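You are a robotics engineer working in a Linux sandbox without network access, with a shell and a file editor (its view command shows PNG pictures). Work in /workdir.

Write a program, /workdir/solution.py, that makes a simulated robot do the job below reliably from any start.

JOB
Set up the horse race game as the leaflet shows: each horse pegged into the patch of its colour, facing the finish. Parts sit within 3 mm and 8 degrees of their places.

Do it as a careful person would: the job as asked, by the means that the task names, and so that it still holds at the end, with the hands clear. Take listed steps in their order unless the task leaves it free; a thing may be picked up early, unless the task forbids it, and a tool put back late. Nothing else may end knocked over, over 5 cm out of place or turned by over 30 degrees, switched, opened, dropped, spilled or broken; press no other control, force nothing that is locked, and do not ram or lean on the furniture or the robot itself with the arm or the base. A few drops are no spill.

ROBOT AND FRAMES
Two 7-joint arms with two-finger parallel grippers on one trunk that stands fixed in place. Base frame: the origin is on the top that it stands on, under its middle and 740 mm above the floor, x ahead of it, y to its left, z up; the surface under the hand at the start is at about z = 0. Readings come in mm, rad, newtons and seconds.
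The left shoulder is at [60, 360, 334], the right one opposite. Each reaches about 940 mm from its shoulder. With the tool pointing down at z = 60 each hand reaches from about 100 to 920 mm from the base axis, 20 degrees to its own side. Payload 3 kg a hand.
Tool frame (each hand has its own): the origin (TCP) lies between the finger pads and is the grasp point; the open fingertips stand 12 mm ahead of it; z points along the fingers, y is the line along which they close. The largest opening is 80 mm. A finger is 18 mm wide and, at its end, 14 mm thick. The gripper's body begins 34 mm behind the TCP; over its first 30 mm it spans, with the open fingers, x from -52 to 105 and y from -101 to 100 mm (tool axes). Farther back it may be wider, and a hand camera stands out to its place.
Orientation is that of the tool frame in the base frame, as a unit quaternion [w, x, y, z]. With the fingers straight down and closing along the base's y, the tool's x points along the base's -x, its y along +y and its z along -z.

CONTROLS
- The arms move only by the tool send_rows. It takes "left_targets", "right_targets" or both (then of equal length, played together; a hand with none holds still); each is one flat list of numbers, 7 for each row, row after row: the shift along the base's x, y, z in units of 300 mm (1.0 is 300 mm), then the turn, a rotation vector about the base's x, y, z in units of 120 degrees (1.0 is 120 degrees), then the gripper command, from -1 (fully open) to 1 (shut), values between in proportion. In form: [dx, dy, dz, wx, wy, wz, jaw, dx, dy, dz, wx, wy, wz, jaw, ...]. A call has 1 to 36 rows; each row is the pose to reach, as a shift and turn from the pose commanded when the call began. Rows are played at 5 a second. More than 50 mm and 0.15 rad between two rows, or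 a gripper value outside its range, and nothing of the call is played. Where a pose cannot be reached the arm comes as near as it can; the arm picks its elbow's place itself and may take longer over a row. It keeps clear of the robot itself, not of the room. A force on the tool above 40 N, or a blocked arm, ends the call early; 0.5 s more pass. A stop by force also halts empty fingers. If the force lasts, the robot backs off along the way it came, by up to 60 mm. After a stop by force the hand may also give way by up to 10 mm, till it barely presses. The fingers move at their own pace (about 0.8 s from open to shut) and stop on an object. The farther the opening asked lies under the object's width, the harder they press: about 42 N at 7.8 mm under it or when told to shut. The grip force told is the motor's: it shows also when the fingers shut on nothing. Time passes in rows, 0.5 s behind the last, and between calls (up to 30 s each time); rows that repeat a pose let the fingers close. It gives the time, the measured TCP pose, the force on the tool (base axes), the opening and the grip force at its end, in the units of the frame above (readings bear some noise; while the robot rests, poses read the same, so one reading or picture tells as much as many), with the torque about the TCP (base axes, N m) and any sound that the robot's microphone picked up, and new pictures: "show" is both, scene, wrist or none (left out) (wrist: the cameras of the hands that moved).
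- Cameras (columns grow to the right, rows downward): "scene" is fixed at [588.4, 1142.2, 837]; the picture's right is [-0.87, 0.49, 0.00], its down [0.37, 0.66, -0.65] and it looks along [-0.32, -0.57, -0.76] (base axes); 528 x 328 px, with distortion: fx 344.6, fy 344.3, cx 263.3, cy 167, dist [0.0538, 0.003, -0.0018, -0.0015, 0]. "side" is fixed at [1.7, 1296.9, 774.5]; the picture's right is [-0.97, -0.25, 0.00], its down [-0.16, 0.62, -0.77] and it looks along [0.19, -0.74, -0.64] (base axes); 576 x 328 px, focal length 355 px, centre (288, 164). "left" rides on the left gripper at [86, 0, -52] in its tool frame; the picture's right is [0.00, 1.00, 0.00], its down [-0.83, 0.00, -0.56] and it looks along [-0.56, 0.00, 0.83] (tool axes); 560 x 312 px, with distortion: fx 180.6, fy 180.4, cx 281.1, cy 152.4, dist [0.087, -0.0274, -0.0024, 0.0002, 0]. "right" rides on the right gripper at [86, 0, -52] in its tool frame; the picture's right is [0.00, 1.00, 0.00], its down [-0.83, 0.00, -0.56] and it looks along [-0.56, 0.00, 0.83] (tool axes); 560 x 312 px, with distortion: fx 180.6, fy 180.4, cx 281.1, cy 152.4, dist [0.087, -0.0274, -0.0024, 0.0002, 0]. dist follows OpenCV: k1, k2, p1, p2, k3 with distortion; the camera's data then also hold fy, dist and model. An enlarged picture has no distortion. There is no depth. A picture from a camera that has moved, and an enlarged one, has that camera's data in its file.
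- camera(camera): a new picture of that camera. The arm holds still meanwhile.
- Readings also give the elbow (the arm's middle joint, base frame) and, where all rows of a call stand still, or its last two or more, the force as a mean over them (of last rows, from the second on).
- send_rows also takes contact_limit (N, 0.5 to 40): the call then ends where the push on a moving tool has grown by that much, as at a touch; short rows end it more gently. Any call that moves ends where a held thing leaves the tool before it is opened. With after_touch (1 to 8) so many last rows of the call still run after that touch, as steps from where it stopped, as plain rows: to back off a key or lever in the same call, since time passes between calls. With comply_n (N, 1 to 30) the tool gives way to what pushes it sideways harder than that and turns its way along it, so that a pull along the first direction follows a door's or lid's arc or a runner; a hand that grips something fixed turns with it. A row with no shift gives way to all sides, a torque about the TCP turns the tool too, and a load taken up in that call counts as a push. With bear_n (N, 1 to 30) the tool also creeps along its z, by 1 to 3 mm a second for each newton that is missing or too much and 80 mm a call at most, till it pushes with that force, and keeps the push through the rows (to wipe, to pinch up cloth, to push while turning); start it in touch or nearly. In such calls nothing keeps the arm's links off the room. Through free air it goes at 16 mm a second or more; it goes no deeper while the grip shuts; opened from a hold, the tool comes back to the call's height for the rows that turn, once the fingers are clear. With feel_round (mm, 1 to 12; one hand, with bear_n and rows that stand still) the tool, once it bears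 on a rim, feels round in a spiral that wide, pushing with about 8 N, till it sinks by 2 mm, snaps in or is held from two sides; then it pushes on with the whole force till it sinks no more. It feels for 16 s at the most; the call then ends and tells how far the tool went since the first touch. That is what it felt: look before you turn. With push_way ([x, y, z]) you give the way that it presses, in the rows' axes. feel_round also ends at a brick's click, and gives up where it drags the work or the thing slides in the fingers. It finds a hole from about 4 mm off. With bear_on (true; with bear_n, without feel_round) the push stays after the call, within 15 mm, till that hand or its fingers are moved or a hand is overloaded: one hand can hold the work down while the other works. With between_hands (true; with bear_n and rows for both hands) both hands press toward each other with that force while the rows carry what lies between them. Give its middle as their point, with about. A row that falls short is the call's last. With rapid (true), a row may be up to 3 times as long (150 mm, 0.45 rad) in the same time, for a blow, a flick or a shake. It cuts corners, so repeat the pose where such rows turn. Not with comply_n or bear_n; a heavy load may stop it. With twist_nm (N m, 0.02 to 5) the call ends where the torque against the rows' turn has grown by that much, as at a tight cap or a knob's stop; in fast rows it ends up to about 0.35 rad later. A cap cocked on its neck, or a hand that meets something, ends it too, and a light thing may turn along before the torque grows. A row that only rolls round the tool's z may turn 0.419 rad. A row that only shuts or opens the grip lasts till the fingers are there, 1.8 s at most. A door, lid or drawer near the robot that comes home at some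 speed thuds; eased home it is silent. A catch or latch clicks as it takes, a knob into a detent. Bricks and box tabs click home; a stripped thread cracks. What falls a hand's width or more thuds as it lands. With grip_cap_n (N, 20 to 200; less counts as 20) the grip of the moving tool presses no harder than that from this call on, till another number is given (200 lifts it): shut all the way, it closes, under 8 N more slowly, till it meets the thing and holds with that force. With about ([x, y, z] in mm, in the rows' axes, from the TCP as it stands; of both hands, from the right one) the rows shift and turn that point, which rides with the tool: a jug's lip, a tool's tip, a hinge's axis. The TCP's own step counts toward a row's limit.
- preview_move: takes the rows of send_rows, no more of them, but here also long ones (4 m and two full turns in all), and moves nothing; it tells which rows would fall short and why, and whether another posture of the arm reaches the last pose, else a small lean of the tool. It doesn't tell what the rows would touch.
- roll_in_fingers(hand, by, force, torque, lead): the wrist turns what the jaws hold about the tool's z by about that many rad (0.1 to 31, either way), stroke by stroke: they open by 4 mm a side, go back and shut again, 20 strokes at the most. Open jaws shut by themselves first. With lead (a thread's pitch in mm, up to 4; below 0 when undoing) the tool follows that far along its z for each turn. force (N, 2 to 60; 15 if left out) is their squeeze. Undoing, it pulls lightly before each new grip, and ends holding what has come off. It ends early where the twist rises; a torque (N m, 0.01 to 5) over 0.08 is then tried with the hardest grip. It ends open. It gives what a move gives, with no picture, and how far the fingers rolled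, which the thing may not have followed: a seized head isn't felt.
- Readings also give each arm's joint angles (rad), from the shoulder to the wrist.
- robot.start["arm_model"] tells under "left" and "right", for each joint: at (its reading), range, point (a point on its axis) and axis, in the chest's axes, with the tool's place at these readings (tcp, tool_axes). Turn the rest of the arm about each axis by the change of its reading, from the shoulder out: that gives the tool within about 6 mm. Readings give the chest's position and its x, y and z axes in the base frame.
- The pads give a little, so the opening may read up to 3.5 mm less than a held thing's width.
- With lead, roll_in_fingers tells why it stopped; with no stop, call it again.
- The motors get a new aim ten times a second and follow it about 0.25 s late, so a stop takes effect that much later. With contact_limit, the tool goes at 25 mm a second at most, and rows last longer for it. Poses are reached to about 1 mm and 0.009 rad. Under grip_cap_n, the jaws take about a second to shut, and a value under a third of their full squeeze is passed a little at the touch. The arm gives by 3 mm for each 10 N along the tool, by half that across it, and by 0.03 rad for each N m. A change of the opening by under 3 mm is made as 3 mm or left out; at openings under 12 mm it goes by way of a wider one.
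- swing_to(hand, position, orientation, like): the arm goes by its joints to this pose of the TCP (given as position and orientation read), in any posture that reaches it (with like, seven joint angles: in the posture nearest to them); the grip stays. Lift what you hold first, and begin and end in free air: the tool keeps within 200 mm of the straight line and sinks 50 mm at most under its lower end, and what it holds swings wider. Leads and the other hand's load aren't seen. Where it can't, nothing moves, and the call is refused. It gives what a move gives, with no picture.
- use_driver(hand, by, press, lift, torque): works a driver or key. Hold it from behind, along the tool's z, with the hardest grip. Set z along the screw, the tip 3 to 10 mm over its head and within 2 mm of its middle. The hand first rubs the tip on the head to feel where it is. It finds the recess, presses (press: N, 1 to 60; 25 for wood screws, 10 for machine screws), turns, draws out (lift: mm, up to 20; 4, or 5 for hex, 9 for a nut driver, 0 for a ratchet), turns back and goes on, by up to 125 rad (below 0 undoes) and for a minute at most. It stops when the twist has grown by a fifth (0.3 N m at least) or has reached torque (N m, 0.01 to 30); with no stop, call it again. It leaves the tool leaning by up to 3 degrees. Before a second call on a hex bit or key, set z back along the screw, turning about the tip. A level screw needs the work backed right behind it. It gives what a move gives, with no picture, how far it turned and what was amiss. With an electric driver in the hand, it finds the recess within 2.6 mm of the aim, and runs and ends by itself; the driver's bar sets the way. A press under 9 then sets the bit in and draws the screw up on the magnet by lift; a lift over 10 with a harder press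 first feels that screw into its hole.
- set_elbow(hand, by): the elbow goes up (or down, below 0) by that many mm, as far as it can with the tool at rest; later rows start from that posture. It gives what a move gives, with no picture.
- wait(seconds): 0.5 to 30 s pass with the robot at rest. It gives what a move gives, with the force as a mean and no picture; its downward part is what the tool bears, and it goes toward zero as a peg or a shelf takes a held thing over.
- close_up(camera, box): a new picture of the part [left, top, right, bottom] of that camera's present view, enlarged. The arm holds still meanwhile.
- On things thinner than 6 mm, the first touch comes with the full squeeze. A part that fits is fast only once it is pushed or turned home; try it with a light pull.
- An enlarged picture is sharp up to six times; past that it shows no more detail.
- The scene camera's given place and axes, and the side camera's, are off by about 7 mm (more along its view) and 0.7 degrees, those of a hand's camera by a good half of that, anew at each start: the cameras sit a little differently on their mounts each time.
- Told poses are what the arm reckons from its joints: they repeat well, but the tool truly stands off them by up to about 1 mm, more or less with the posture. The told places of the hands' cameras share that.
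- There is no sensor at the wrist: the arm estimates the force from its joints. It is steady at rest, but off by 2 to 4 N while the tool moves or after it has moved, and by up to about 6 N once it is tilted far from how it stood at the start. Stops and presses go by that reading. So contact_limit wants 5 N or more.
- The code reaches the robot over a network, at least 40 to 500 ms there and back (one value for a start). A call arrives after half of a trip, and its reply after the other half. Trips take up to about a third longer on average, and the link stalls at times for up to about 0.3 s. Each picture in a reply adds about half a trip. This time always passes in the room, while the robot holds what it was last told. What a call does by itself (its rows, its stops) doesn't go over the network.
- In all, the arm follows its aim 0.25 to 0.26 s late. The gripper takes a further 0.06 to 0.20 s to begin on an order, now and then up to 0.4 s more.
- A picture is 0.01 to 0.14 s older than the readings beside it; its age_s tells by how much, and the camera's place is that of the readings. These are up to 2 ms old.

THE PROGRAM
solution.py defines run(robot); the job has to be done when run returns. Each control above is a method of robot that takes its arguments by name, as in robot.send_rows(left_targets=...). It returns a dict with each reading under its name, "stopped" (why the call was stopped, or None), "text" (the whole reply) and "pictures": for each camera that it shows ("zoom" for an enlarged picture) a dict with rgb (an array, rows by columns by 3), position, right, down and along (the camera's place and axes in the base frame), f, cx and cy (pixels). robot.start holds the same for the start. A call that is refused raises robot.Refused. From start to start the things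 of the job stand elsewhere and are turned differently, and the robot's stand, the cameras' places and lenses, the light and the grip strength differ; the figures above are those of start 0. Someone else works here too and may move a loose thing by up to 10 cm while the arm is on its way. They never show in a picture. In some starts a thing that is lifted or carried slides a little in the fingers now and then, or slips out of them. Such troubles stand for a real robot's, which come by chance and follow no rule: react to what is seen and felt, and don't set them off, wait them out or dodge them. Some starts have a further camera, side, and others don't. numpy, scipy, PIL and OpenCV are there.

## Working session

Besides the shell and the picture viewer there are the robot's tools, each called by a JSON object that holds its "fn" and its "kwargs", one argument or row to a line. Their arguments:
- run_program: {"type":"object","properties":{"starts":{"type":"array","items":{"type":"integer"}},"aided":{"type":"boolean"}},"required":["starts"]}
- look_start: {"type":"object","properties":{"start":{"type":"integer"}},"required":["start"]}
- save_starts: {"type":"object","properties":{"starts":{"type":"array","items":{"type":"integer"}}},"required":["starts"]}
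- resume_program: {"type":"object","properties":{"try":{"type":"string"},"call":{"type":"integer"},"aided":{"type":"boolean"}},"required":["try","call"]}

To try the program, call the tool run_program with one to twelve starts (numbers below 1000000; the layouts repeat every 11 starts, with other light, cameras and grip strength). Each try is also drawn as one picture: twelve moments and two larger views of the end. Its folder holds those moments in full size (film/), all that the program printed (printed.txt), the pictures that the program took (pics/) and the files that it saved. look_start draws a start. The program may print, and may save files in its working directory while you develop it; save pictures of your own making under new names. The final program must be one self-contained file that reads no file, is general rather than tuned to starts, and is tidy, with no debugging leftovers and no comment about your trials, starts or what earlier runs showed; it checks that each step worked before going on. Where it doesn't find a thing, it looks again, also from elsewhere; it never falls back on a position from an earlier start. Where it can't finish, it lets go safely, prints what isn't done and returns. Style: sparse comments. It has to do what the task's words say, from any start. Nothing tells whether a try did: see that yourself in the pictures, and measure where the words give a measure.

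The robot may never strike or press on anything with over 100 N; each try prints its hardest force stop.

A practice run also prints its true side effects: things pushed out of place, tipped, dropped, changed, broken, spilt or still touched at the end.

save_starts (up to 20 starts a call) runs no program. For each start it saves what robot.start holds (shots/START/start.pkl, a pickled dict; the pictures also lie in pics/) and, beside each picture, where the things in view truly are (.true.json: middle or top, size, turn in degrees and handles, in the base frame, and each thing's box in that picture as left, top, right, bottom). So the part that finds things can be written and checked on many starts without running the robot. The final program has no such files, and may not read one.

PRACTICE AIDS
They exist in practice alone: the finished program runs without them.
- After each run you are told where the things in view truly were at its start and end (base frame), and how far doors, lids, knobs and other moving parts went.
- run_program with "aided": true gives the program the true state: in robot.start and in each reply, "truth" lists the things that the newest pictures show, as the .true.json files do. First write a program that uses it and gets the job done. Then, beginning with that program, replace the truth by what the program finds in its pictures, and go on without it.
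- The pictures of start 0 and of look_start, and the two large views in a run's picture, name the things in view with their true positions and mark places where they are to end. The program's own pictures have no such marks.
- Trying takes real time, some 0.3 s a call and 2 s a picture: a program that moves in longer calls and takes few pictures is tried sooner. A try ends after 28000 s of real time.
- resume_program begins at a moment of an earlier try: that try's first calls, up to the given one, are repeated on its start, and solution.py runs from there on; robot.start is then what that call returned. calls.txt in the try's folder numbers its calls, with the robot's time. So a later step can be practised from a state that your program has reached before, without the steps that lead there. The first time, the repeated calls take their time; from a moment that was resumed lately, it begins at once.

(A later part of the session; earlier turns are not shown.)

{"fn": "run_program", "kwargs": {
  "starts": [770,771,772,773,774,775,776,777,778,779,780]
}}

```text
start 770: the program ran to its end; ended at 911 s after 552 calls; force stops 0; side effects: none; picture: runs/033_start770/film.png
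truly, at the start (base frame, mm): race track board middle [319.0, 469.0, 11.0], turned -92.0 degrees; red horse middle [503.0, 848.0, 25.0], turned -177.0 degrees; blue horse middle [320.0, 925.0, 25.0], turned -27.0 degrees; yellow horse middle [109.0, 737.0, 25.0], turned 20.0 degrees; purple horse middle [131.0, 869.0, 25.0], turned -136.0 degrees; orange horse middle [459.0, 687.0, 25.0], turned -16.0 degrees; black horse middle [57.0, 604.0, 25.0], turned -25.0 degrees; white fence middle [112.0, 222.0, 5.0], turned 52.0 degrees; white fence middle [79.0, 110.0, 20.0], turned 110.0 degrees; white fence middle [359.0, 203.0, 30.0], turned -90.0 degrees; white fence middle [122.0, 536.0, 20.0], turned 86.0 degrees; striped post middle [459.0, 251.0, 58.0], turned -90.0 degrees; striped post middle [459.0, 203.0, 58.0], turned -90.0 degrees; little gold cup middle [459.0, 155.0, 35.0], turned -90.0 degrees; finish beam middle [349.0, 103.0, 13.0], turned -95.0 degrees; vanilla ring donut middle [399.0, 14.0, 18.0], turned -82.0 degrees
truly, at the end (base frame, mm): race track board middle [319.0, 469.0, 11.0], turned -92.0 degrees; red horse middle [413.0, 598.0, 37.0], turned -92.0 degrees; blue horse middle [375.0, 535.0, 37.0], turned -92.0 degrees; yellow horse middle [341.0, 600.0, 37.0], turned -92.0 degrees; purple horse middle [303.0, 537.0, 37.0], turned -92.0 degrees; orange horse middle [269.0, 602.0, 37.0], turned -92.0 degrees; black horse middle [232.0, 539.0, 37.0], turned -92.0 degrees; white fence middle [197.0, 448.0, 32.0], turned 88.0 degrees; white fence middle [200.0, 576.0, 32.0], turned -91.0 degrees; white fence middle [441.0, 441.0, 32.0], turned 88.0 degrees; white fence middle [444.0, 569.0, 32.0], turned -92.0 degrees; striped post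 middle [438.0, 349.0, 60.0], turned -92.0 degrees; striped post middle [194.0, 356.0, 60.0], turned -3.0 degrees; little gold cup middle [332.0, 310.0, 37.0], turned 13.0 degrees; finish beam middle [317.0, 353.0, 110.0], turned -92.0 degrees
Setback: the red horse slipped out
The game is set up.

start 771: the program ran to its end; ended at 4765 s after 1757 calls; force stops 0; side effects: none; picture: runs/033_start771/film.png
truly, at the start (base frame, mm): race track board middle [361.0, 276.0, 11.0], turned -90.0 degrees; red horse middle [353.0, 211.0, 28.0], turned 156.0 degrees; blue horse middle [307.0, 754.0, 25.0], turned -60.0 degrees; yellow horse middle [467.0, 573.0, 25.0], turned 84.0 degrees; purple horse middle [162.0, 492.0, 25.0], turned -148.0 degrees; orange horse middle [464.0, 664.0, 25.0], turned 68.0 degrees; black horse middle [393.0, 682.0, 25.0], turned 173.0 degrees; white fence middle [216.0, -4.0, 30.0], turned -92.0 degrees; white fence middle [261.0, -5.0, 30.0], turned -92.0 degrees; white fence middle [123.0, -16.0, 20.0], turned 61.0 degrees; white fence middle [351.0, -9.0, 30.0], turned -92.0 degrees; striped post middle [408.0, 37.0, 58.0], turned -92.0 degrees; striped post middle [406.0, -11.0, 58.0], turned -92.0 degrees; little gold cup middle [547.0, 22.0, 25.0], turned 60.0 degrees; finish beam middle [347.0, -110.0, 13.0], turned -87.0 degrees; horse block middle [325.0, 580.0, 10.0], turned -90.0 degrees
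truly, at the end (base frame, mm): race track board middle [359.0, 278.0, 11.0], turned -89.0 degrees; red horse middle [448.0, 411.0, 37.0], turned -90.0 degrees; blue horse middle [413.0, 346.0, 37.0], turned -89.0 degrees; yellow horse middle [376.0, 410.0, 37.0], turned -90.0 degrees; purple horse middle [340.0, 346.0, 37.0], turned -90.0 degrees; orange horse middle [304.0, 409.0, 37.0], turned -90.0 degrees; black horse middle [268.0, 345.0, 37.0], turned -89.0 degrees; white fence middle [236.0, 381.0, 32.0], turned 90.0 degrees; white fence middle [481.0, 255.0, 32.0], turned -89.0 degrees; white fence middle [237.0, 253.0, 32.0], turned -89.0 degrees; white fence middle [480.0, 383.0, 32.0], turned -90.0 degrees; striped post middle [482.0, 163.0, 60.0], turned -167.0 degrees; striped post middle [238.0, 161.0, 60.0], turned 137.0 degrees; little gold cup middle [378.0, 120.0, 37.0], turned 106.0 degrees; finish beam middle [360.0, 162.0, 110.0], turned -89.0 degrees
Setback: the blue horse slipped out
Setback: the fence slipped out
Setback: the beam was missed
Setback: the fence is not seen to be down
The game is set up.

start 772: the program ran to its end; ended at 746 s after 444 calls; force stops 0; side effects: none; picture: runs/033_start772/film.png
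truly, at the start (base frame, mm): race track board middle [335.0, 180.0, 11.0], turned -90.0 degrees; red horse middle [531.0, 466.0, 25.0], turned -77.0 degrees; blue horse middle [476.0, 602.0, 25.0], turned -172.0 degrees; yellow horse middle [100.0, 173.0, 25.0], turned -136.0 degrees; purple horse middle [111.0, 570.0, 25.0], turned 3.0 degrees; orange horse middle [469.0, 404.0, 25.0], turned -43.0 degrees; black horse middle [378.0, 653.0, 25.0], turned -178.0 degrees; white fence middle [217.0, -130.0, 30.0], turned -54.0 degrees; white fence middle [129.0, -130.0, 20.0], turned -99.0 degrees; white fence middle [316.0, -101.0, 30.0], turned -94.0 degrees; white fence middle [361.0, -104.0, 30.0], turned -94.0 degrees; striped post middle [419.0, -60.0, 58.0], turned -94.0 degrees; striped post middle [416.0, -108.0, 58.0], turned -94.0 degrees; little gold cup middle [501.0, -107.0, 12.0], turned 93.0 degrees; finish beam middle [332.0, -210.0, 13.0], turned -92.0 degrees; race game leaflet middle [608.0, 142.0, 133.0], turned -88.0 degrees
truly, at the end (base frame, mm): race track board middle [333.0, 177.0, 11.0], turned -90.0 degrees; red horse middle [423.0, 310.0, 37.0], turned -90.0 degrees; blue horse middle [387.0, 245.0, 37.0], turned -90.0 degrees; yellow horse middle [351.0, 310.0, 37.0], turned -90.0 degrees; purple horse middle [315.0, 246.0, 37.0], turned -90.0 degrees; orange horse middle [279.0, 309.0, 37.0], turned -90.0 degrees; black horse middle [243.0, 245.0, 37.0], turned -90.0 degrees; white fence middle [211.0, 153.0, 32.0], turned -90.0 degrees; white fence middle [211.0, 281.0, 32.0], turned 90.0 degrees; white fence middle [455.0, 154.0, 32.0], turned -90.0 degrees; white fence middle [454.0, 282.0, 32.0], turned -90.0 degrees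; striped post middle [456.0, 62.0, 60.0], turned -124.0 degrees; striped post middle [211.0, 61.0, 60.0], turned 147.0 degrees; little gold cup middle [352.0, 19.0, 37.0], turned 10.0 degrees; finish beam middle [334.0, 62.0, 110.0], turned -90.0 degrees
Setback: the left arm was stopped
Setback: the left arm has no way there
Setback: the fence is not seen to be down
The game is set up.

start 773: the program ran to its end; ended at 762 s after 473 calls; force stops 0; side effects: none; picture: runs/033_start773/film.png
truly, at the start (base frame, mm): race track board middle [333.0, 36.0, 11.0], turned -86.0 degrees; red horse middle [214.0, 465.0, 25.0], turned -81.0 degrees; blue horse middle [457.0, 277.0, 25.0], turned 90.0 degrees; yellow horse middle [279.0, 502.0, 25.0], turned 74.0 degrees; purple horse middle [59.0, 175.0, 25.0], turned 123.0 degrees; orange horse middle [500.0, 296.0, 25.0], turned -97.0 degrees; black horse middle [438.0, 504.0, 25.0], turned -158.0 degrees; white fence middle [225.0, -248.0, 30.0], turned -90.0 degrees; white fence middle [93.0, -128.0, 20.0], turned 95.0 degrees; white fence middle [315.0, -248.0, 30.0], turned -90.0 degrees; white fence middle [111.0, -207.0, 20.0], turned -1.0 degrees; striped post middle [415.0, -200.0, 58.0], turned -90.0 degrees; striped post middle [415.0, -248.0, 58.0], turned -90.0 degrees; little gold cup middle [516.0, -275.0, 25.0], turned 66.0 degrees; finish beam middle [357.0, -355.0, 13.0], turned -85.0 degrees; race game leaflet middle [615.0, 16.0, 133.0], turned -90.0 degrees
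truly, at the end (base frame, mm): race track board middle [332.0, 37.0, 11.0], turned -86.0 degrees; red horse middle [413.0, 174.0, 37.0], turned -87.0 degrees; blue horse middle [381.0, 108.0, 37.0], turned -87.0 degrees; yellow horse middle [341.0, 170.0, 37.0], turned -86.0 degrees; purple horse middle [310.0, 103.0, 37.0], turned -86.0 degrees; orange horse middle [269.0, 165.0, 37.0], turned -85.0 degrees; black horse middle [238.0, 99.0, 37.0], turned -86.0 degrees; white fence middle [455.0, 21.0, 32.0], turned -86.0 degrees; white fence middle [203.0, 132.0, 32.0], turned -86.0 degrees; white fence middle [446.0, 149.0, 32.0], turned -86.0 degrees; white fence middle [212.0, 4.0, 32.0], turned -86.0 degrees; striped post middle [461.0, -71.0, 60.0], turned -71.0 degrees; striped post middle [217.0, -87.0, 60.0], turned 109.0 degrees; little gold cup middle [360.0, -120.0, 37.0], turned -67.0 degrees; finish beam middle [339.0, -79.0, 110.0], turned 94.0 degrees
Setback: the fence is not seen to be down
The game is set up.

start 774: the program ran to its end; ended at 791 s after 458 calls; force stops 0; side effects: none; picture: runs/033_start774/film.png
truly, at the start (base frame, mm): race track board middle [310.0, 385.0, 11.0], turned -91.0 degrees; red horse middle [527.0, 663.0, 25.0], turned -47.0 degrees; blue horse middle [157.0, 776.0, 25.0], turned -36.0 degrees; yellow horse middle [250.0, 637.0, 35.0], turned -90.0 degrees; purple horse middle [484.0, 814.0, 25.0], turned -153.0 degrees; orange horse middle [59.0, 637.0, 25.0], turned -143.0 degrees; black horse middle [377.0, 809.0, 25.0], turned 11.0 degrees; white fence middle [225.0, 102.0, 30.0], turned -90.0 degrees; white fence middle [270.0, 102.0, 30.0], turned -90.0 degrees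; white fence middle [315.0, 102.0, 30.0], turned -90.0 degrees; white fence middle [549.0, 97.0, 20.0], turned 47.0 degrees; striped post middle [415.0, 150.0, 58.0], turned -90.0 degrees; striped post middle [415.0, 102.0, 58.0], turned -90.0 degrees; little gold cup middle [129.0, 180.0, 25.0], turned 147.0 degrees; finish beam middle [274.0, -6.0, 13.0], turned -89.0 degrees; race game leaflet middle [616.0, 387.0, 133.0], turned -90.0 degrees
truly, at the end (base frame, mm): race track board middle [310.0, 386.0, 11.0], turned -91.0 degrees; red horse middle [402.0, 516.0, 37.0], turned -91.0 degrees; blue horse middle [365.0, 452.0, 37.0], turned -91.0 degrees; yellow horse middle [330.0, 517.0, 37.0], turned -91.0 degrees; purple horse middle [293.0, 454.0, 37.0], turned -91.0 degrees; orange horse middle [258.0, 518.0, 37.0], turned -91.0 degrees; black horse middle [221.0, 455.0, 37.0], turned -91.0 degrees; white fence middle [189.0, 492.0, 32.0], turned 89.0 degrees; white fence middle [187.0, 364.0, 32.0], turned -91.0 degrees; white fence middle [434.0, 488.0, 32.0], turned -91.0 degrees; white fence middle [431.0, 359.0, 32.0], turned -91.0 degrees; striped post middle [430.0, 267.0, 60.0], turned -106.0 degrees; striped post middle [186.0, 271.0, 60.0], turned -2.0 degrees; little gold cup middle [325.0, 227.0, 37.0], turned 101.0 degrees; finish beam middle [308.0, 270.0, 110.0], turned -91.0 degrees
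Setback: the yellow horse slipped out
The game is set up.

start 775: the program ran to its end; ended at 864 s after 493 calls; force stops 0; side effects: none; picture: runs/033_start775/film.png
truly, at the start (base frame, mm): race track board middle [343.0, 383.0, 11.0], turned -89.0 degrees; red horse middle [83.0, 662.0, 25.0], turned -25.0 degrees; blue horse middle [512.0, 700.0, 25.0], turned 83.0 degrees; yellow horse middle [460.0, 629.0, 25.0], turned 163.0 degrees; purple horse middle [182.0, 675.0, 6.0], turned 164.0 degrees; orange horse middle [63.0, 496.0, 25.0], turned -127.0 degrees; black horse middle [353.0, 827.0, 25.0], turned -46.0 degrees; white fence middle [216.0, 72.0, 30.0], turned 125.0 degrees; white fence middle [270.0, 102.0, 30.0], turned -90.0 degrees; white fence middle [328.0, 179.0, 20.0], turned -179.0 degrees; white fence middle [360.0, 102.0, 30.0], turned -90.0 degrees; striped post middle [415.0, 150.0, 58.0], turned -90.0 degrees; striped post middle [415.0, 102.0, 58.0], turned -90.0 degrees; little gold cup middle [519.0, 115.0, 25.0], turned -154.0 degrees; finish beam middle [271.0, -6.0, 13.0], turned -89.0 degrees; race game leaflet middle [615.0, 410.0, 133.0], turned -90.0 degrees
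truly, at the end (base frame, mm): race track board middle [344.0, 383.0, 11.0], turned -89.0 degrees; red horse middle [430.0, 517.0, 37.0], turned -88.0 degrees; blue horse middle [396.0, 452.0, 37.0], turned -88.0 degrees; yellow horse middle [359.0, 515.0, 37.0], turned -89.0 degrees; purple horse middle [324.0, 451.0, 37.0], turned -89.0 degrees; orange horse middle [286.0, 514.0, 37.0], turned -88.0 degrees; black horse middle [252.0, 449.0, 37.0], turned -88.0 degrees; white fence middle [222.0, 356.0, 32.0], turned -89.0 degrees; white fence middle [220.0, 484.0, 32.0], turned 91.0 degrees; white fence middle [464.0, 490.0, 32.0], turned -89.0 degrees; white fence middle [466.0, 362.0, 32.0], turned 91.0 degrees; striped post middle [469.0, 270.0, 60.0], turned -119.0 degrees; striped post middle [225.0, 263.0, 60.0], turned -44.0 degrees; little gold cup middle [365.0, 225.0, 37.0], turned 26.0 degrees; finish beam middle [347.0, 267.0, 110.0], turned -88.0 degrees
Setback: the fence is not seen to be down
The game is set up.

start 776: the program ran to its end; ended at 962 s after 541 calls; force stops 0; side effects: none; picture: runs/033_start776/film.png
truly, at the start (base frame, mm): race track board middle [325.0, 272.0, 11.0], turned -91.0 degrees; red horse middle [330.0, 749.0, 25.0], turned 58.0 degrees; blue horse middle [512.0, 582.0, 25.0], turned 6.0 degrees; yellow horse middle [218.0, 723.0, 25.0], turned 168.0 degrees; purple horse middle [78.0, 539.0, 25.0], turned 92.0 degrees; orange horse middle [169.0, 498.0, 25.0], turned -139.0 degrees; black horse middle [519.0, 642.0, 25.0], turned 111.0 degrees; white fence middle [72.0, 194.0, 20.0], turned -38.0 degrees; white fence middle [117.0, 28.0, 20.0], turned 41.0 degrees; white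 fence middle [322.0, -10.0, 30.0], turned -88.0 degrees; white fence middle [367.0, -8.0, 30.0], turned -88.0 degrees; striped post middle [420.0, 42.0, 58.0], turned -88.0 degrees; striped post middle [422.0, -6.0, 58.0], turned -88.0 degrees; little gold cup middle [72.0, -72.0, 25.0], turned -29.0 degrees; finish beam middle [466.0, -113.0, 13.0], turned 91.0 degrees; folded green t-shirt middle [-237.0, 920.0, 52.0], turned 0.0 degrees
truly, at the end (base frame, mm): race track board middle [325.0, 271.0, 11.0], turned -91.0 degrees; red horse middle [417.0, 401.0, 37.0], turned -91.0 degrees; blue horse middle [380.0, 338.0, 37.0], turned -91.0 degrees; yellow horse middle [346.0, 403.0, 37.0], turned -91.0 degrees; purple horse middle [308.0, 340.0, 37.0], turned -91.0 degrees; orange horse middle [273.0, 404.0, 37.0], turned -91.0 degrees; black horse middle [236.0, 341.0, 37.0], turned -91.0 degrees; white fence middle [446.0, 245.0, 32.0], turned -91.0 degrees; white fence middle [205.0, 377.0, 32.0], turned 89.0 degrees; white fence middle [449.0, 373.0, 32.0], turned -91.0 degrees; white fence middle [203.0, 249.0, 32.0], turned 89.0 degrees; striped post middle [445.0, 153.0, 60.0], turned 137.0 degrees; striped post middle [201.0, 157.0, 60.0], turned 151.0 degrees; little gold cup middle [341.0, 113.0, 37.0], turned 30.0 degrees; finish beam middle [323.0, 155.0, 110.0], turned 89.0 degrees
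Setback: the fence slipped out
Setback: the fence slipped out
Setback: the left arm has no way there
Setback: the beam was missed
Setback: the beam was missed
The game is set up.

start 777: the program ran to its end; ended at 982 s after 537 calls; force stops 0; side effects: none; picture: runs/033_start777/film.png
truly, at the start (base frame, mm): race track board middle [335.0, 380.0, 11.0], turned -90.0 degrees; red horse middle [480.0, 681.0, 25.0], turned -138.0 degrees; blue horse middle [124.0, 643.0, 25.0], turned 101.0 degrees; yellow horse middle [471.0, 625.0, 25.0], turned -10.0 degrees; purple horse middle [135.0, 491.0, 25.0], turned -30.0 degrees; orange horse middle [400.0, 637.0, 35.0], turned -90.0 degrees; black horse middle [178.0, 647.0, 6.0], turned 148.0 degrees; white fence middle [240.0, 117.0, 30.0], turned -96.0 degrees; white fence middle [285.0, 112.0, 30.0], turned -96.0 degrees; white fence middle [111.0, 142.0, 20.0], turned 42.0 degrees; white fence middle [375.0, 103.0, 30.0], turned -96.0 degrees; striped post middle [434.0, 146.0, 58.0], turned -96.0 degrees; striped post middle [430.0, 98.0, 58.0], turned -96.0 degrees; little gold cup middle [516.0, 105.0, 25.0], turned 85.0 degrees; finish beam middle [335.0, -4.0, 13.0], turned -90.0 degrees; race game leaflet middle [607.0, 381.0, 133.0], turned -94.0 degrees
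truly, at the end (base frame, mm): race track board middle [333.0, 378.0, 11.0], turned -90.0 degrees; red horse middle [423.0, 511.0, 37.0], turned -89.0 degrees; blue horse middle [387.0, 447.0, 37.0], turned -90.0 degrees; yellow horse middle [351.0, 510.0, 37.0], turned -90.0 degrees; purple horse middle [315.0, 446.0, 37.0], turned -90.0 degrees; orange horse middle [279.0, 510.0, 37.0], turned -90.0 degrees; black horse middle [243.0, 446.0, 37.0], turned -90.0 degrees; white fence middle [456.0, 354.0, 32.0], turned -90.0 degrees; white fence middle [211.0, 355.0, 32.0], turned 90.0 degrees; white fence middle [211.0, 482.0, 32.0], turned -90.0 degrees; white fence middle [455.0, 483.0, 32.0], turned 90.0 degrees; striped post middle [456.0, 262.0, 60.0], turned 100.0 degrees; striped post middle [212.0, 262.0, 60.0], turned -49.0 degrees; little gold cup middle [352.0, 220.0, 37.0], turned 84.0 degrees; finish beam middle [334.0, 263.0, 110.0], turned -90.0 degrees
Setback: the black horse did not go in
The game is set up.

start 778: the program ran to its end; ended at 672 s after 420 calls; force stops 0; side effects: none; picture: runs/033_start778/film.png
truly, at the start (base frame, mm): race track board middle [341.0, -512.0, 11.0], turned -92.0 degrees; red horse middle [325.0, -263.0, 35.0], turned -90.0 degrees; blue horse middle [475.0, -77.0, 25.0], turned -66.0 degrees; yellow horse middle [137.0, -238.0, 25.0], turned 24.0 degrees; purple horse middle [138.0, -473.0, 25.0], turned -153.0 degrees; orange horse middle [206.0, -82.0, 25.0], turned -10.0 degrees; black horse middle [544.0, -174.0, 25.0], turned -173.0 degrees; white fence middle [225.0, -798.0, 30.0], turned -90.0 degrees; white fence middle [270.0, -798.0, 30.0], turned -90.0 degrees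; white fence middle [116.0, -595.0, 20.0], turned -84.0 degrees; white fence middle [130.0, -774.0, 20.0], turned 31.0 degrees; striped post middle [415.0, -750.0, 58.0], turned -90.0 degrees; striped post middle [415.0, -798.0, 58.0], turned -90.0 degrees; little gold cup middle [469.0, -748.0, 25.0], turned -119.0 degrees; finish beam middle [375.0, -908.0, 13.0], turned -89.0 degrees; fence block middle [325.0, -798.0, 10.0], turned -90.0 degrees
truly, at the end (base frame, mm): race track board middle [340.0, -510.0, 11.0], turned -92.0 degrees; red horse middle [434.0, -380.0, 37.0], turned -92.0 degrees; blue horse middle [396.0, -443.0, 37.0], turned -91.0 degrees; yellow horse middle [362.0, -379.0, 37.0], turned -92.0 degrees; purple horse middle [324.0, -441.0, 37.0], turned -91.0 degrees; orange horse middle [289.0, -377.0, 37.0], turned -92.0 degrees; black horse middle [252.0, -440.0, 37.0], turned -92.0 degrees; white fence middle [221.0, -403.0, 32.0], turned -92.0 degrees; white fence middle [461.0, -538.0, 32.0], turned -92.0 degrees; white fence middle [465.0, -410.0, 32.0], turned -92.0 degrees; white fence middle [217.0, -530.0, 32.0], turned 88.0 degrees; striped post middle [458.0, -629.0, 60.0], turned 44.0 degrees; striped post middle [215.0, -623.0, 60.0], turned 75.0 degrees; little gold cup middle [353.0, -668.0, 37.0], turned 133.0 degrees; finish beam middle [336.0, -626.0, 110.0], turned -91.0 degrees
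The game is set up.

start 779: the program ran to its end; ended at 705 s after 441 calls; force stops 0; side effects: none; picture: runs/033_start779/film.png
truly, at the start (base frame, mm): race track board middle [339.0, 478.0, 11.0], turned -93.0 degrees; red horse middle [150.0, 493.0, 25.0], turned 53.0 degrees; blue horse middle [302.0, 939.0, 25.0], turned -119.0 degrees; yellow horse middle [130.0, 827.0, 25.0], turned -157.0 degrees; purple horse middle [93.0, 645.0, 25.0], turned -3.0 degrees; orange horse middle [466.0, 715.0, 25.0], turned 111.0 degrees; black horse middle [554.0, 812.0, 25.0], turned 54.0 degrees; white fence middle [225.0, 202.0, 30.0], turned -90.0 degrees; white fence middle [270.0, 202.0, 30.0], turned -90.0 degrees; white fence middle [566.0, 179.0, 20.0], turned -141.0 degrees; white fence middle [360.0, 202.0, 30.0], turned -90.0 degrees; striped post middle [415.0, 250.0, 58.0], turned -90.0 degrees; striped post middle [415.0, 202.0, 58.0], turned -90.0 degrees; little gold cup middle [119.0, 229.0, 25.0], turned 120.0 degrees; finish beam middle [389.0, 87.0, 13.0], turned -88.0 degrees; vanilla ring donut middle [399.0, 14.0, 18.0], turned -82.0 degrees
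truly, at the end (base frame, mm): race track board middle [339.0, 478.0, 11.0], turned -93.0 degrees; red horse middle [435.0, 606.0, 37.0], turned -93.0 degrees; blue horse middle [396.0, 544.0, 37.0], turned -92.0 degrees; yellow horse middle [363.0, 610.0, 37.0], turned -93.0 degrees; purple horse middle [324.0, 547.0, 37.0], turned -93.0 degrees; orange horse middle [291.0, 613.0, 37.0], turned -92.0 degrees; black horse middle [253.0, 550.0, 37.0], turned -92.0 degrees; white fence middle [222.0, 588.0, 32.0], turned 87.0 degrees; white fence middle [216.0, 460.0, 32.0], turned 87.0 degrees; white fence middle [459.0, 449.0, 32.0], turned -93.0 degrees; white fence middle [466.0, 576.0, 32.0], turned -93.0 degrees; striped post middle [455.0, 356.0, 60.0], turned -89.0 degrees; striped post middle [211.0, 368.0, 60.0], turned -5.0 degrees; little gold cup middle [350.0, 319.0, 37.0], turned 87.0 degrees; finish beam middle [334.0, 363.0, 110.0], turned -93.0 degrees
The game is set up.

start 780: the program ran to its end; ended at 815 s after 467 calls; force stops 0; side effects: none; picture: runs/033_start780/film.png
truly, at the start (base frame, mm): race track board middle [318.0, -27.0, 11.0], turned -90.0 degrees; red horse middle [83.0, 177.0, 25.0], turned 109.0 degrees; blue horse middle [475.0, 347.0, 25.0], turned -62.0 degrees; yellow horse middle [135.0, 166.0, 25.0], turned 102.0 degrees; purple horse middle [299.0, 317.0, 35.0], turned -90.0 degrees; orange horse middle [374.0, 231.0, 35.0], turned -90.0 degrees; black horse middle [302.0, 410.0, 25.0], turned 33.0 degrees; white fence middle [225.0, -298.0, 30.0], turned -90.0 degrees; white fence middle [80.0, -191.0, 20.0], turned 100.0 degrees; white fence middle [315.0, -298.0, 30.0],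 turned -90.0 degrees; white fence middle [577.0, -256.0, 20.0], turned -125.0 degrees; striped post middle [415.0, -250.0, 58.0], turned -90.0 degrees; striped post middle [415.0, -298.0, 58.0], turned -90.0 degrees; little gold cup middle [492.0, -331.0, 11.0], turned 77.0 degrees; finish beam middle [273.0, -408.0, 13.0], turned -94.0 degrees; race game leaflet middle [605.0, 28.0, 133.0], turned -92.0 degrees
truly, at the end (base frame, mm): race track board middle [318.0, -27.0, 11.0], turned -90.0 degrees; red horse middle [409.0, 104.0, 37.0], turned -91.0 degrees; blue horse middle [373.0, 41.0, 37.0], turned -91.0 degrees; yellow horse middle [337.0, 105.0, 37.0], turned -90.0 degrees; purple horse middle [300.0, 41.0, 37.0], turned -90.0 degrees; orange horse middle [266.0, 106.0, 37.0], turned -91.0 degrees; black horse middle [229.0, 42.0, 37.0], turned -90.0 degrees; white fence middle [196.0, -50.0, 32.0], turned 89.0 degrees; white fence middle [197.0, 78.0, 32.0], turned 89.0 degrees; white fence middle [440.0, -52.0, 32.0], turned 90.0 degrees; white fence middle [441.0, 76.0, 32.0], turned -91.0 degrees; striped post middle [440.0, -144.0, 60.0], turned 4.0 degrees; striped post middle [196.0, -142.0, 60.0], turned -147.0 degrees; little gold cup middle [335.0, -185.0, 37.0], turned -91.0 degrees; finish beam middle [318.0, -143.0, 110.0], turned -90.0 degrees; chocolate ring donut middle [241.0, -644.0, 18.0], turned 169.0 degrees
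Setback: the beam was missed
Setback: the right arm has no way there
Setback: the beam did not go in
The game is set up.
```

```bash
cd /workdir/runs; grep -nE "===|HALT|NO WAY|HUNT|SHOVE|found|INSERT False|MAKE ROOM|SET ASIDE|REVIEW|end" 033_start771/log.txt | cut -c1-170 | head -150
```

```text
27: 102  193.6   79 ===  yellow horse [-132.   18.    0.]
43: 122  235.4   82 ===  blue horse [-68.  54.   0.]
49: 132  256.6   84 HALT in pick the blue horse slipped out
50: 132  256.6   84 HUNT blue horse
56: 144  267.4   86  found blue horse [255.  758.7   6.3] tilt 93 0 
64: 154  291.2   90   REFUSED swing_to left [309.4 228.9 183.9] it found no way there; nothing moved
80: 183  346.8   92 ===  red horse [-132.   90.    0.]
102: 220  420.6   98 ===  black horse [-68. -90.   0.]
110: 230  438.4   99   REFUSED swing_to left [271.1 344.2 108.3] it found no way there; nothing moved
119: 241  452.9  100 ===  orange horse [-132.  -54.    0.]
128: 252  471.4  101   REFUSED swing_to left [306.8 407.3 103.7] it found no way there; nothing moved
137: 263  487.2  102 ===  purple horse [-68. -18.   0.]
140: 268  498.1  104   REFUSED swing_to left [157.1 487.3 207.2] it found no way there; nothing moved
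146: 283  529.9  108   REFUSED swing_to left [342.7 336.5 109.1] it found no way there; nothing moved
155: 294  543.7  109 ===  fence [-104.  122.    0.]
161: 303  566.7  115 HALT in pick the fence slipped out
162: 303  566.7  115 HUNT fence
172: 311  574.2  140  found fence [351.4 -11.2  30. ] tilt 0 0 
186: 328  645.7  147    INSERT False 0.2 [-1.5 -0.5  0. ]
225: 417  835.0  175 ===  fence [ 24. 122.   0.]
243: 437  874.5  184 ===  fence [-104. -122.    0.]
259: 457  905.2  187 ===  fence [  24. -122.    0.]
263: 464  921.5  189 HUNT fence
270: 474  935.8  224  found fence [123.  -15.7  20. ] tilt 0 0 
274: 478  969.0  225 HUNT fence
281: 488  983.5  269  found fence [123.1 -15.4  20. ] tilt 0 0 
285: 492 1017.4  271 HUNT fence
292: 504 1028.4  305  found fence [123.  -15.2  20. ] tilt 0 0 
296: 508 1061.8  307 HUNT fence
303: 518 1076.6  341  found fence [123.  -15.7  20. ] tilt 0 0 
307: 522 1109.8  343 HUNT fence
314: 534 1120.9  385  found fence [123.1 -15.3  20. ] tilt 0 0 
318: 538 1154.1  387 HUNT fence
325: 548 1168.7  420  found fence [123.3 -15.3  20. ] tilt 0 0 
329: 552 1201.8  421 HUNT fence
336: 564 1214.6  467  found fence [122.9 -15.4  20. ] tilt 0 0 
340: 568 1249.7  469 HUNT fence
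347: 578 1264.2  514  found fence [123.1 -15.5  20. ] tilt 0 0 
351: 582 1297.4  515 HUNT fence
358: 594 1310.3  562  found fence [123.  -15.3  20. ] tilt 0 0 
362: 598 1345.4  564 HUNT fence
369: 610 1358.4  609  found fence [122.9 -15.3  20. ] tilt 0 0 
373: 614 1393.5  611 HUNT fence
380: 626 1405.4  657  found fence [122.9 -15.6  20. ] tilt 0 0 
384: 630 1439.2  659 HUNT fence
391: 640 1453.7  694  found fence [123.  -15.5  20. ] tilt 0 0 
395: 644 1487.0  695 HUNT fence
402: 656 1498.1  740  found fence [123.  -15.3  20. ] tilt 0 0 
406: 660 1531.4  741 HUNT fence
413: 670 1545.7  776  found fence [122.9 -15.6  20. ] tilt 0 0 
417: 674 1578.9  778 HUNT fence
424: 684 1593.4  811  found fence [123.  -15.6  20. ] tilt 0 0 
428: 688 1626.5  813 HUNT fence
435: 698 1640.9  846  found fence [123.  -15.4  20. ] tilt 0 0 
439: 702 1674.0  848 HUNT fence
446: 714 1685.7  893  found fence [122.8 -15.2  20. ] tilt 0 0 
450: 718 1719.6  895 HUNT fence
457: 730 1732.4  943  found fence [123.  -15.5  20. ] tilt 0 0 
461: 734 1767.5  944 HUNT fence
468: 746 1779.2  981  found fence [123.  -15.3  20. ] tilt 0 0 
472: 750 1813.1  983 HUNT fence
479: 760 1827.7 1028  found fence [123.  -15.4  20. ] tilt 0 0 
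483: 764 1860.9 1030 HUNT fence
490: 776 1872.6 1067  found fence [123.  -15.3  20. ] tilt 0 0 
494: 780 1906.5 1069 HUNT fence
501: 790 1920.8 1104  found fence [123.1 -15.3  20. ] tilt 0 0 
505: 794 1954.3 1106 HUNT fence
512: 806 1965.9 1149  found fence [122.9 -15.3  20. ] tilt 0 0 
516: 810 1999.8 1151 HUNT fence
523: 820 2014.3 1186  found fence [123.3 -15.1  20. ] tilt 0 0 
527: 824 2047.5 1188 HUNT fence
534: 834 2060.7 1222  found fence [123.  -15.5  20. ] tilt 0 0 
538: 838 2094.6 1224 HUNT fence
545: 848 2107.6 1259  found fence [123.1 -15.7  20. ] tilt 0 0 
549: 852 2141.5 1261 HUNT fence
556: 864 2154.5 1304  found fence [123.  -15.3  20. ] tilt 0 0 
560: 868 2189.5 1306 HUNT fence
567: 878 2203.8 1340  found fence [123.  -15.3  20. ] tilt 0 0 
571: 882 2237.0 1342 HUNT fence
578: 894 2248.5 1384  found fence [122.9 -15.4  20. ] tilt 0 0 
582: 898 2282.3 1386 HUNT fence
589: 908 2295.5 1419  found fence [123.1 -15.5  20. ] tilt 0 0 
593: 912 2329.4 1421 HUNT fence
600: 922 2343.7 1455  found fence [123.3 -15.5  20. ] tilt 0 0 
604: 926 2376.9 1457 HUNT fence
611: 938 2387.7 1501  found fence [123.1 -15.1  20. ] tilt 0 0 
615: 942 2421.0 1503 HUNT fence
622: 954 2432.5 1539  found fence [122.8 -15.3  20. ] tilt 0 0 
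626: 958 2466.5 1541 HUNT fence
633: 970 2478.2 1591  found fence [123.  -15.4  20. ] tilt 0 0 
637: 974 2512.1 1593 HUNT fence
644: 986 2524.1 1642  found fence [123.  -15.5  20. ] tilt 0 0 
648: 990 2558.0 1644 HUNT fence
655:1000 2572.3 1681  found fence [123.  -15.5  20. ] tilt 0 0 
659:1004 2605.5 1682 HUNT fence
666:1014 2620.2 1730  found fence [123.1 -15.3  20. ] tilt 0 0 
670:1018 2653.4 1732 HUNT fence
677:1028 2667.8 1778  found fence [123.1 -15.6  20. ] tilt 0 0 
681:1032 2701.1 1780 HUNT fence
688:1044 2712.9 1830  found fence [123.1 -15.3  20. ] tilt 0 0 
692:1048 2746.7 1831 HUNT fence
699:1058 2761.1 1868  found fence [122.9 -15.6  20. ] tilt 0 0 
703:1062 2794.2 1870 HUNT fence
710:1072 2808.8 1908  found fence [123.  -15.4  20. ] tilt 0 0 
714:1076 2842.0 1910 HUNT fence
721:1086 2856.5 1959  found fence [123.  -15.4  20. ] tilt 0 0 
725:1090 2889.7 1961 HUNT fence
732:1100 2904.2 1998  found fence [122.9 -15.4  20. ] tilt 0 0 
736:1104 2937.4 2000 HUNT fence
743:1116 2949.0 2050  found fence [122.9 -15.4  20. ] tilt 0 0 
747:1120 2982.9 2052 HUNT fence
754:1132 2994.8 2101  found fence [122.9 -15.2  20. ] tilt 0 0 
758:1136 3028.7 2103 HUNT fence
765:1146 3043.1 2152  found fence [123.  -15.3  20. ] tilt 0 0 
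769:1150 3076.3 2154 HUNT fence
776:1160 3090.9 2192  found fence [123.  -15.5  20. ] tilt 0 0 
780:1164 3124.0 2194 HUNT fence
787:1174 3138.7 2231  found fence [122.9 -15.6  20. ] tilt 0 0 
791:1178 3172.0 2233 HUNT fence
798:1190 3184.9 2283  found fence [123.  -15.3  20. ] tilt 0 0 
802:1194 3219.9 2285 HUNT fence
809:1204 3233.2 2333  found fence [123.1 -15.3  20. ] tilt 0 0 
813:1208 3267.0 2335 HUNT fence
820:1220 3278.7 2385  found fence [123.  -15.5  20. ] tilt 0 0 
824:1224 3312.6 2386 HUNT fence
831:1234 3327.1 2424  found fence [123.  -15.3  20. ] tilt 0 0 
835:1238 3360.3 2426 HUNT fence
842:1248 3374.7 2464  found fence [123.1 -15.5  20. ] tilt 0 0 
846:1252 3407.9 2466 HUNT fence
853:1262 3422.3 2513  found fence [123.  -15.4  20. ] tilt 0 0 
857:1266 3455.5 2515 HUNT fence
864:1278 3468.5 2565  found fence [123.  -15.3  20. ] tilt 0 0 
868:1282 3503.6 2567 HUNT fence
875:1292 3518.0 2606  found fence [123.  -15.6  20. ] tilt 0 0 
879:1296 3551.2 2608 HUNT fence
886:1308 3562.9 2660  found fence [123.  -15.4  20. ] tilt 0 0 
890:1312 3596.9 2662 HUNT fence
897:1324 3608.7 2710  found fence [122.9 -15.4  20. ] tilt 0 0 
901:1328 3642.6 2712 HUNT fence
908:1338 3657.0 2749  found fence [122.9 -15.6  20. ] tilt 0 0 
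912:1342 3690.2 2751 HUNT fence
919:1352 3704.7 2783  found fence [123.  -15.5  20. ] tilt 0 0 
923:1356 3738.0 2785 HUNT fence
930:1366 3752.3 2815  found fence [123.1 -15.4  20. ] tilt 0 0 
934:1370 3785.5 2817 HUNT fence
941:1380 3799.8 2848  found fence [123.1 -15.3  20. ] tilt 0 0 
945:1384 3833.0 2850 HUNT fence
952:1394 3847.4 2888  found fence [123.  -15.4  20. ] tilt 0 0 
956:1398 3880.6 2890 HUNT fence
963:1410 3892.2 2930  found fence [123.1 -15.4  20. ] tilt 0 0 
```

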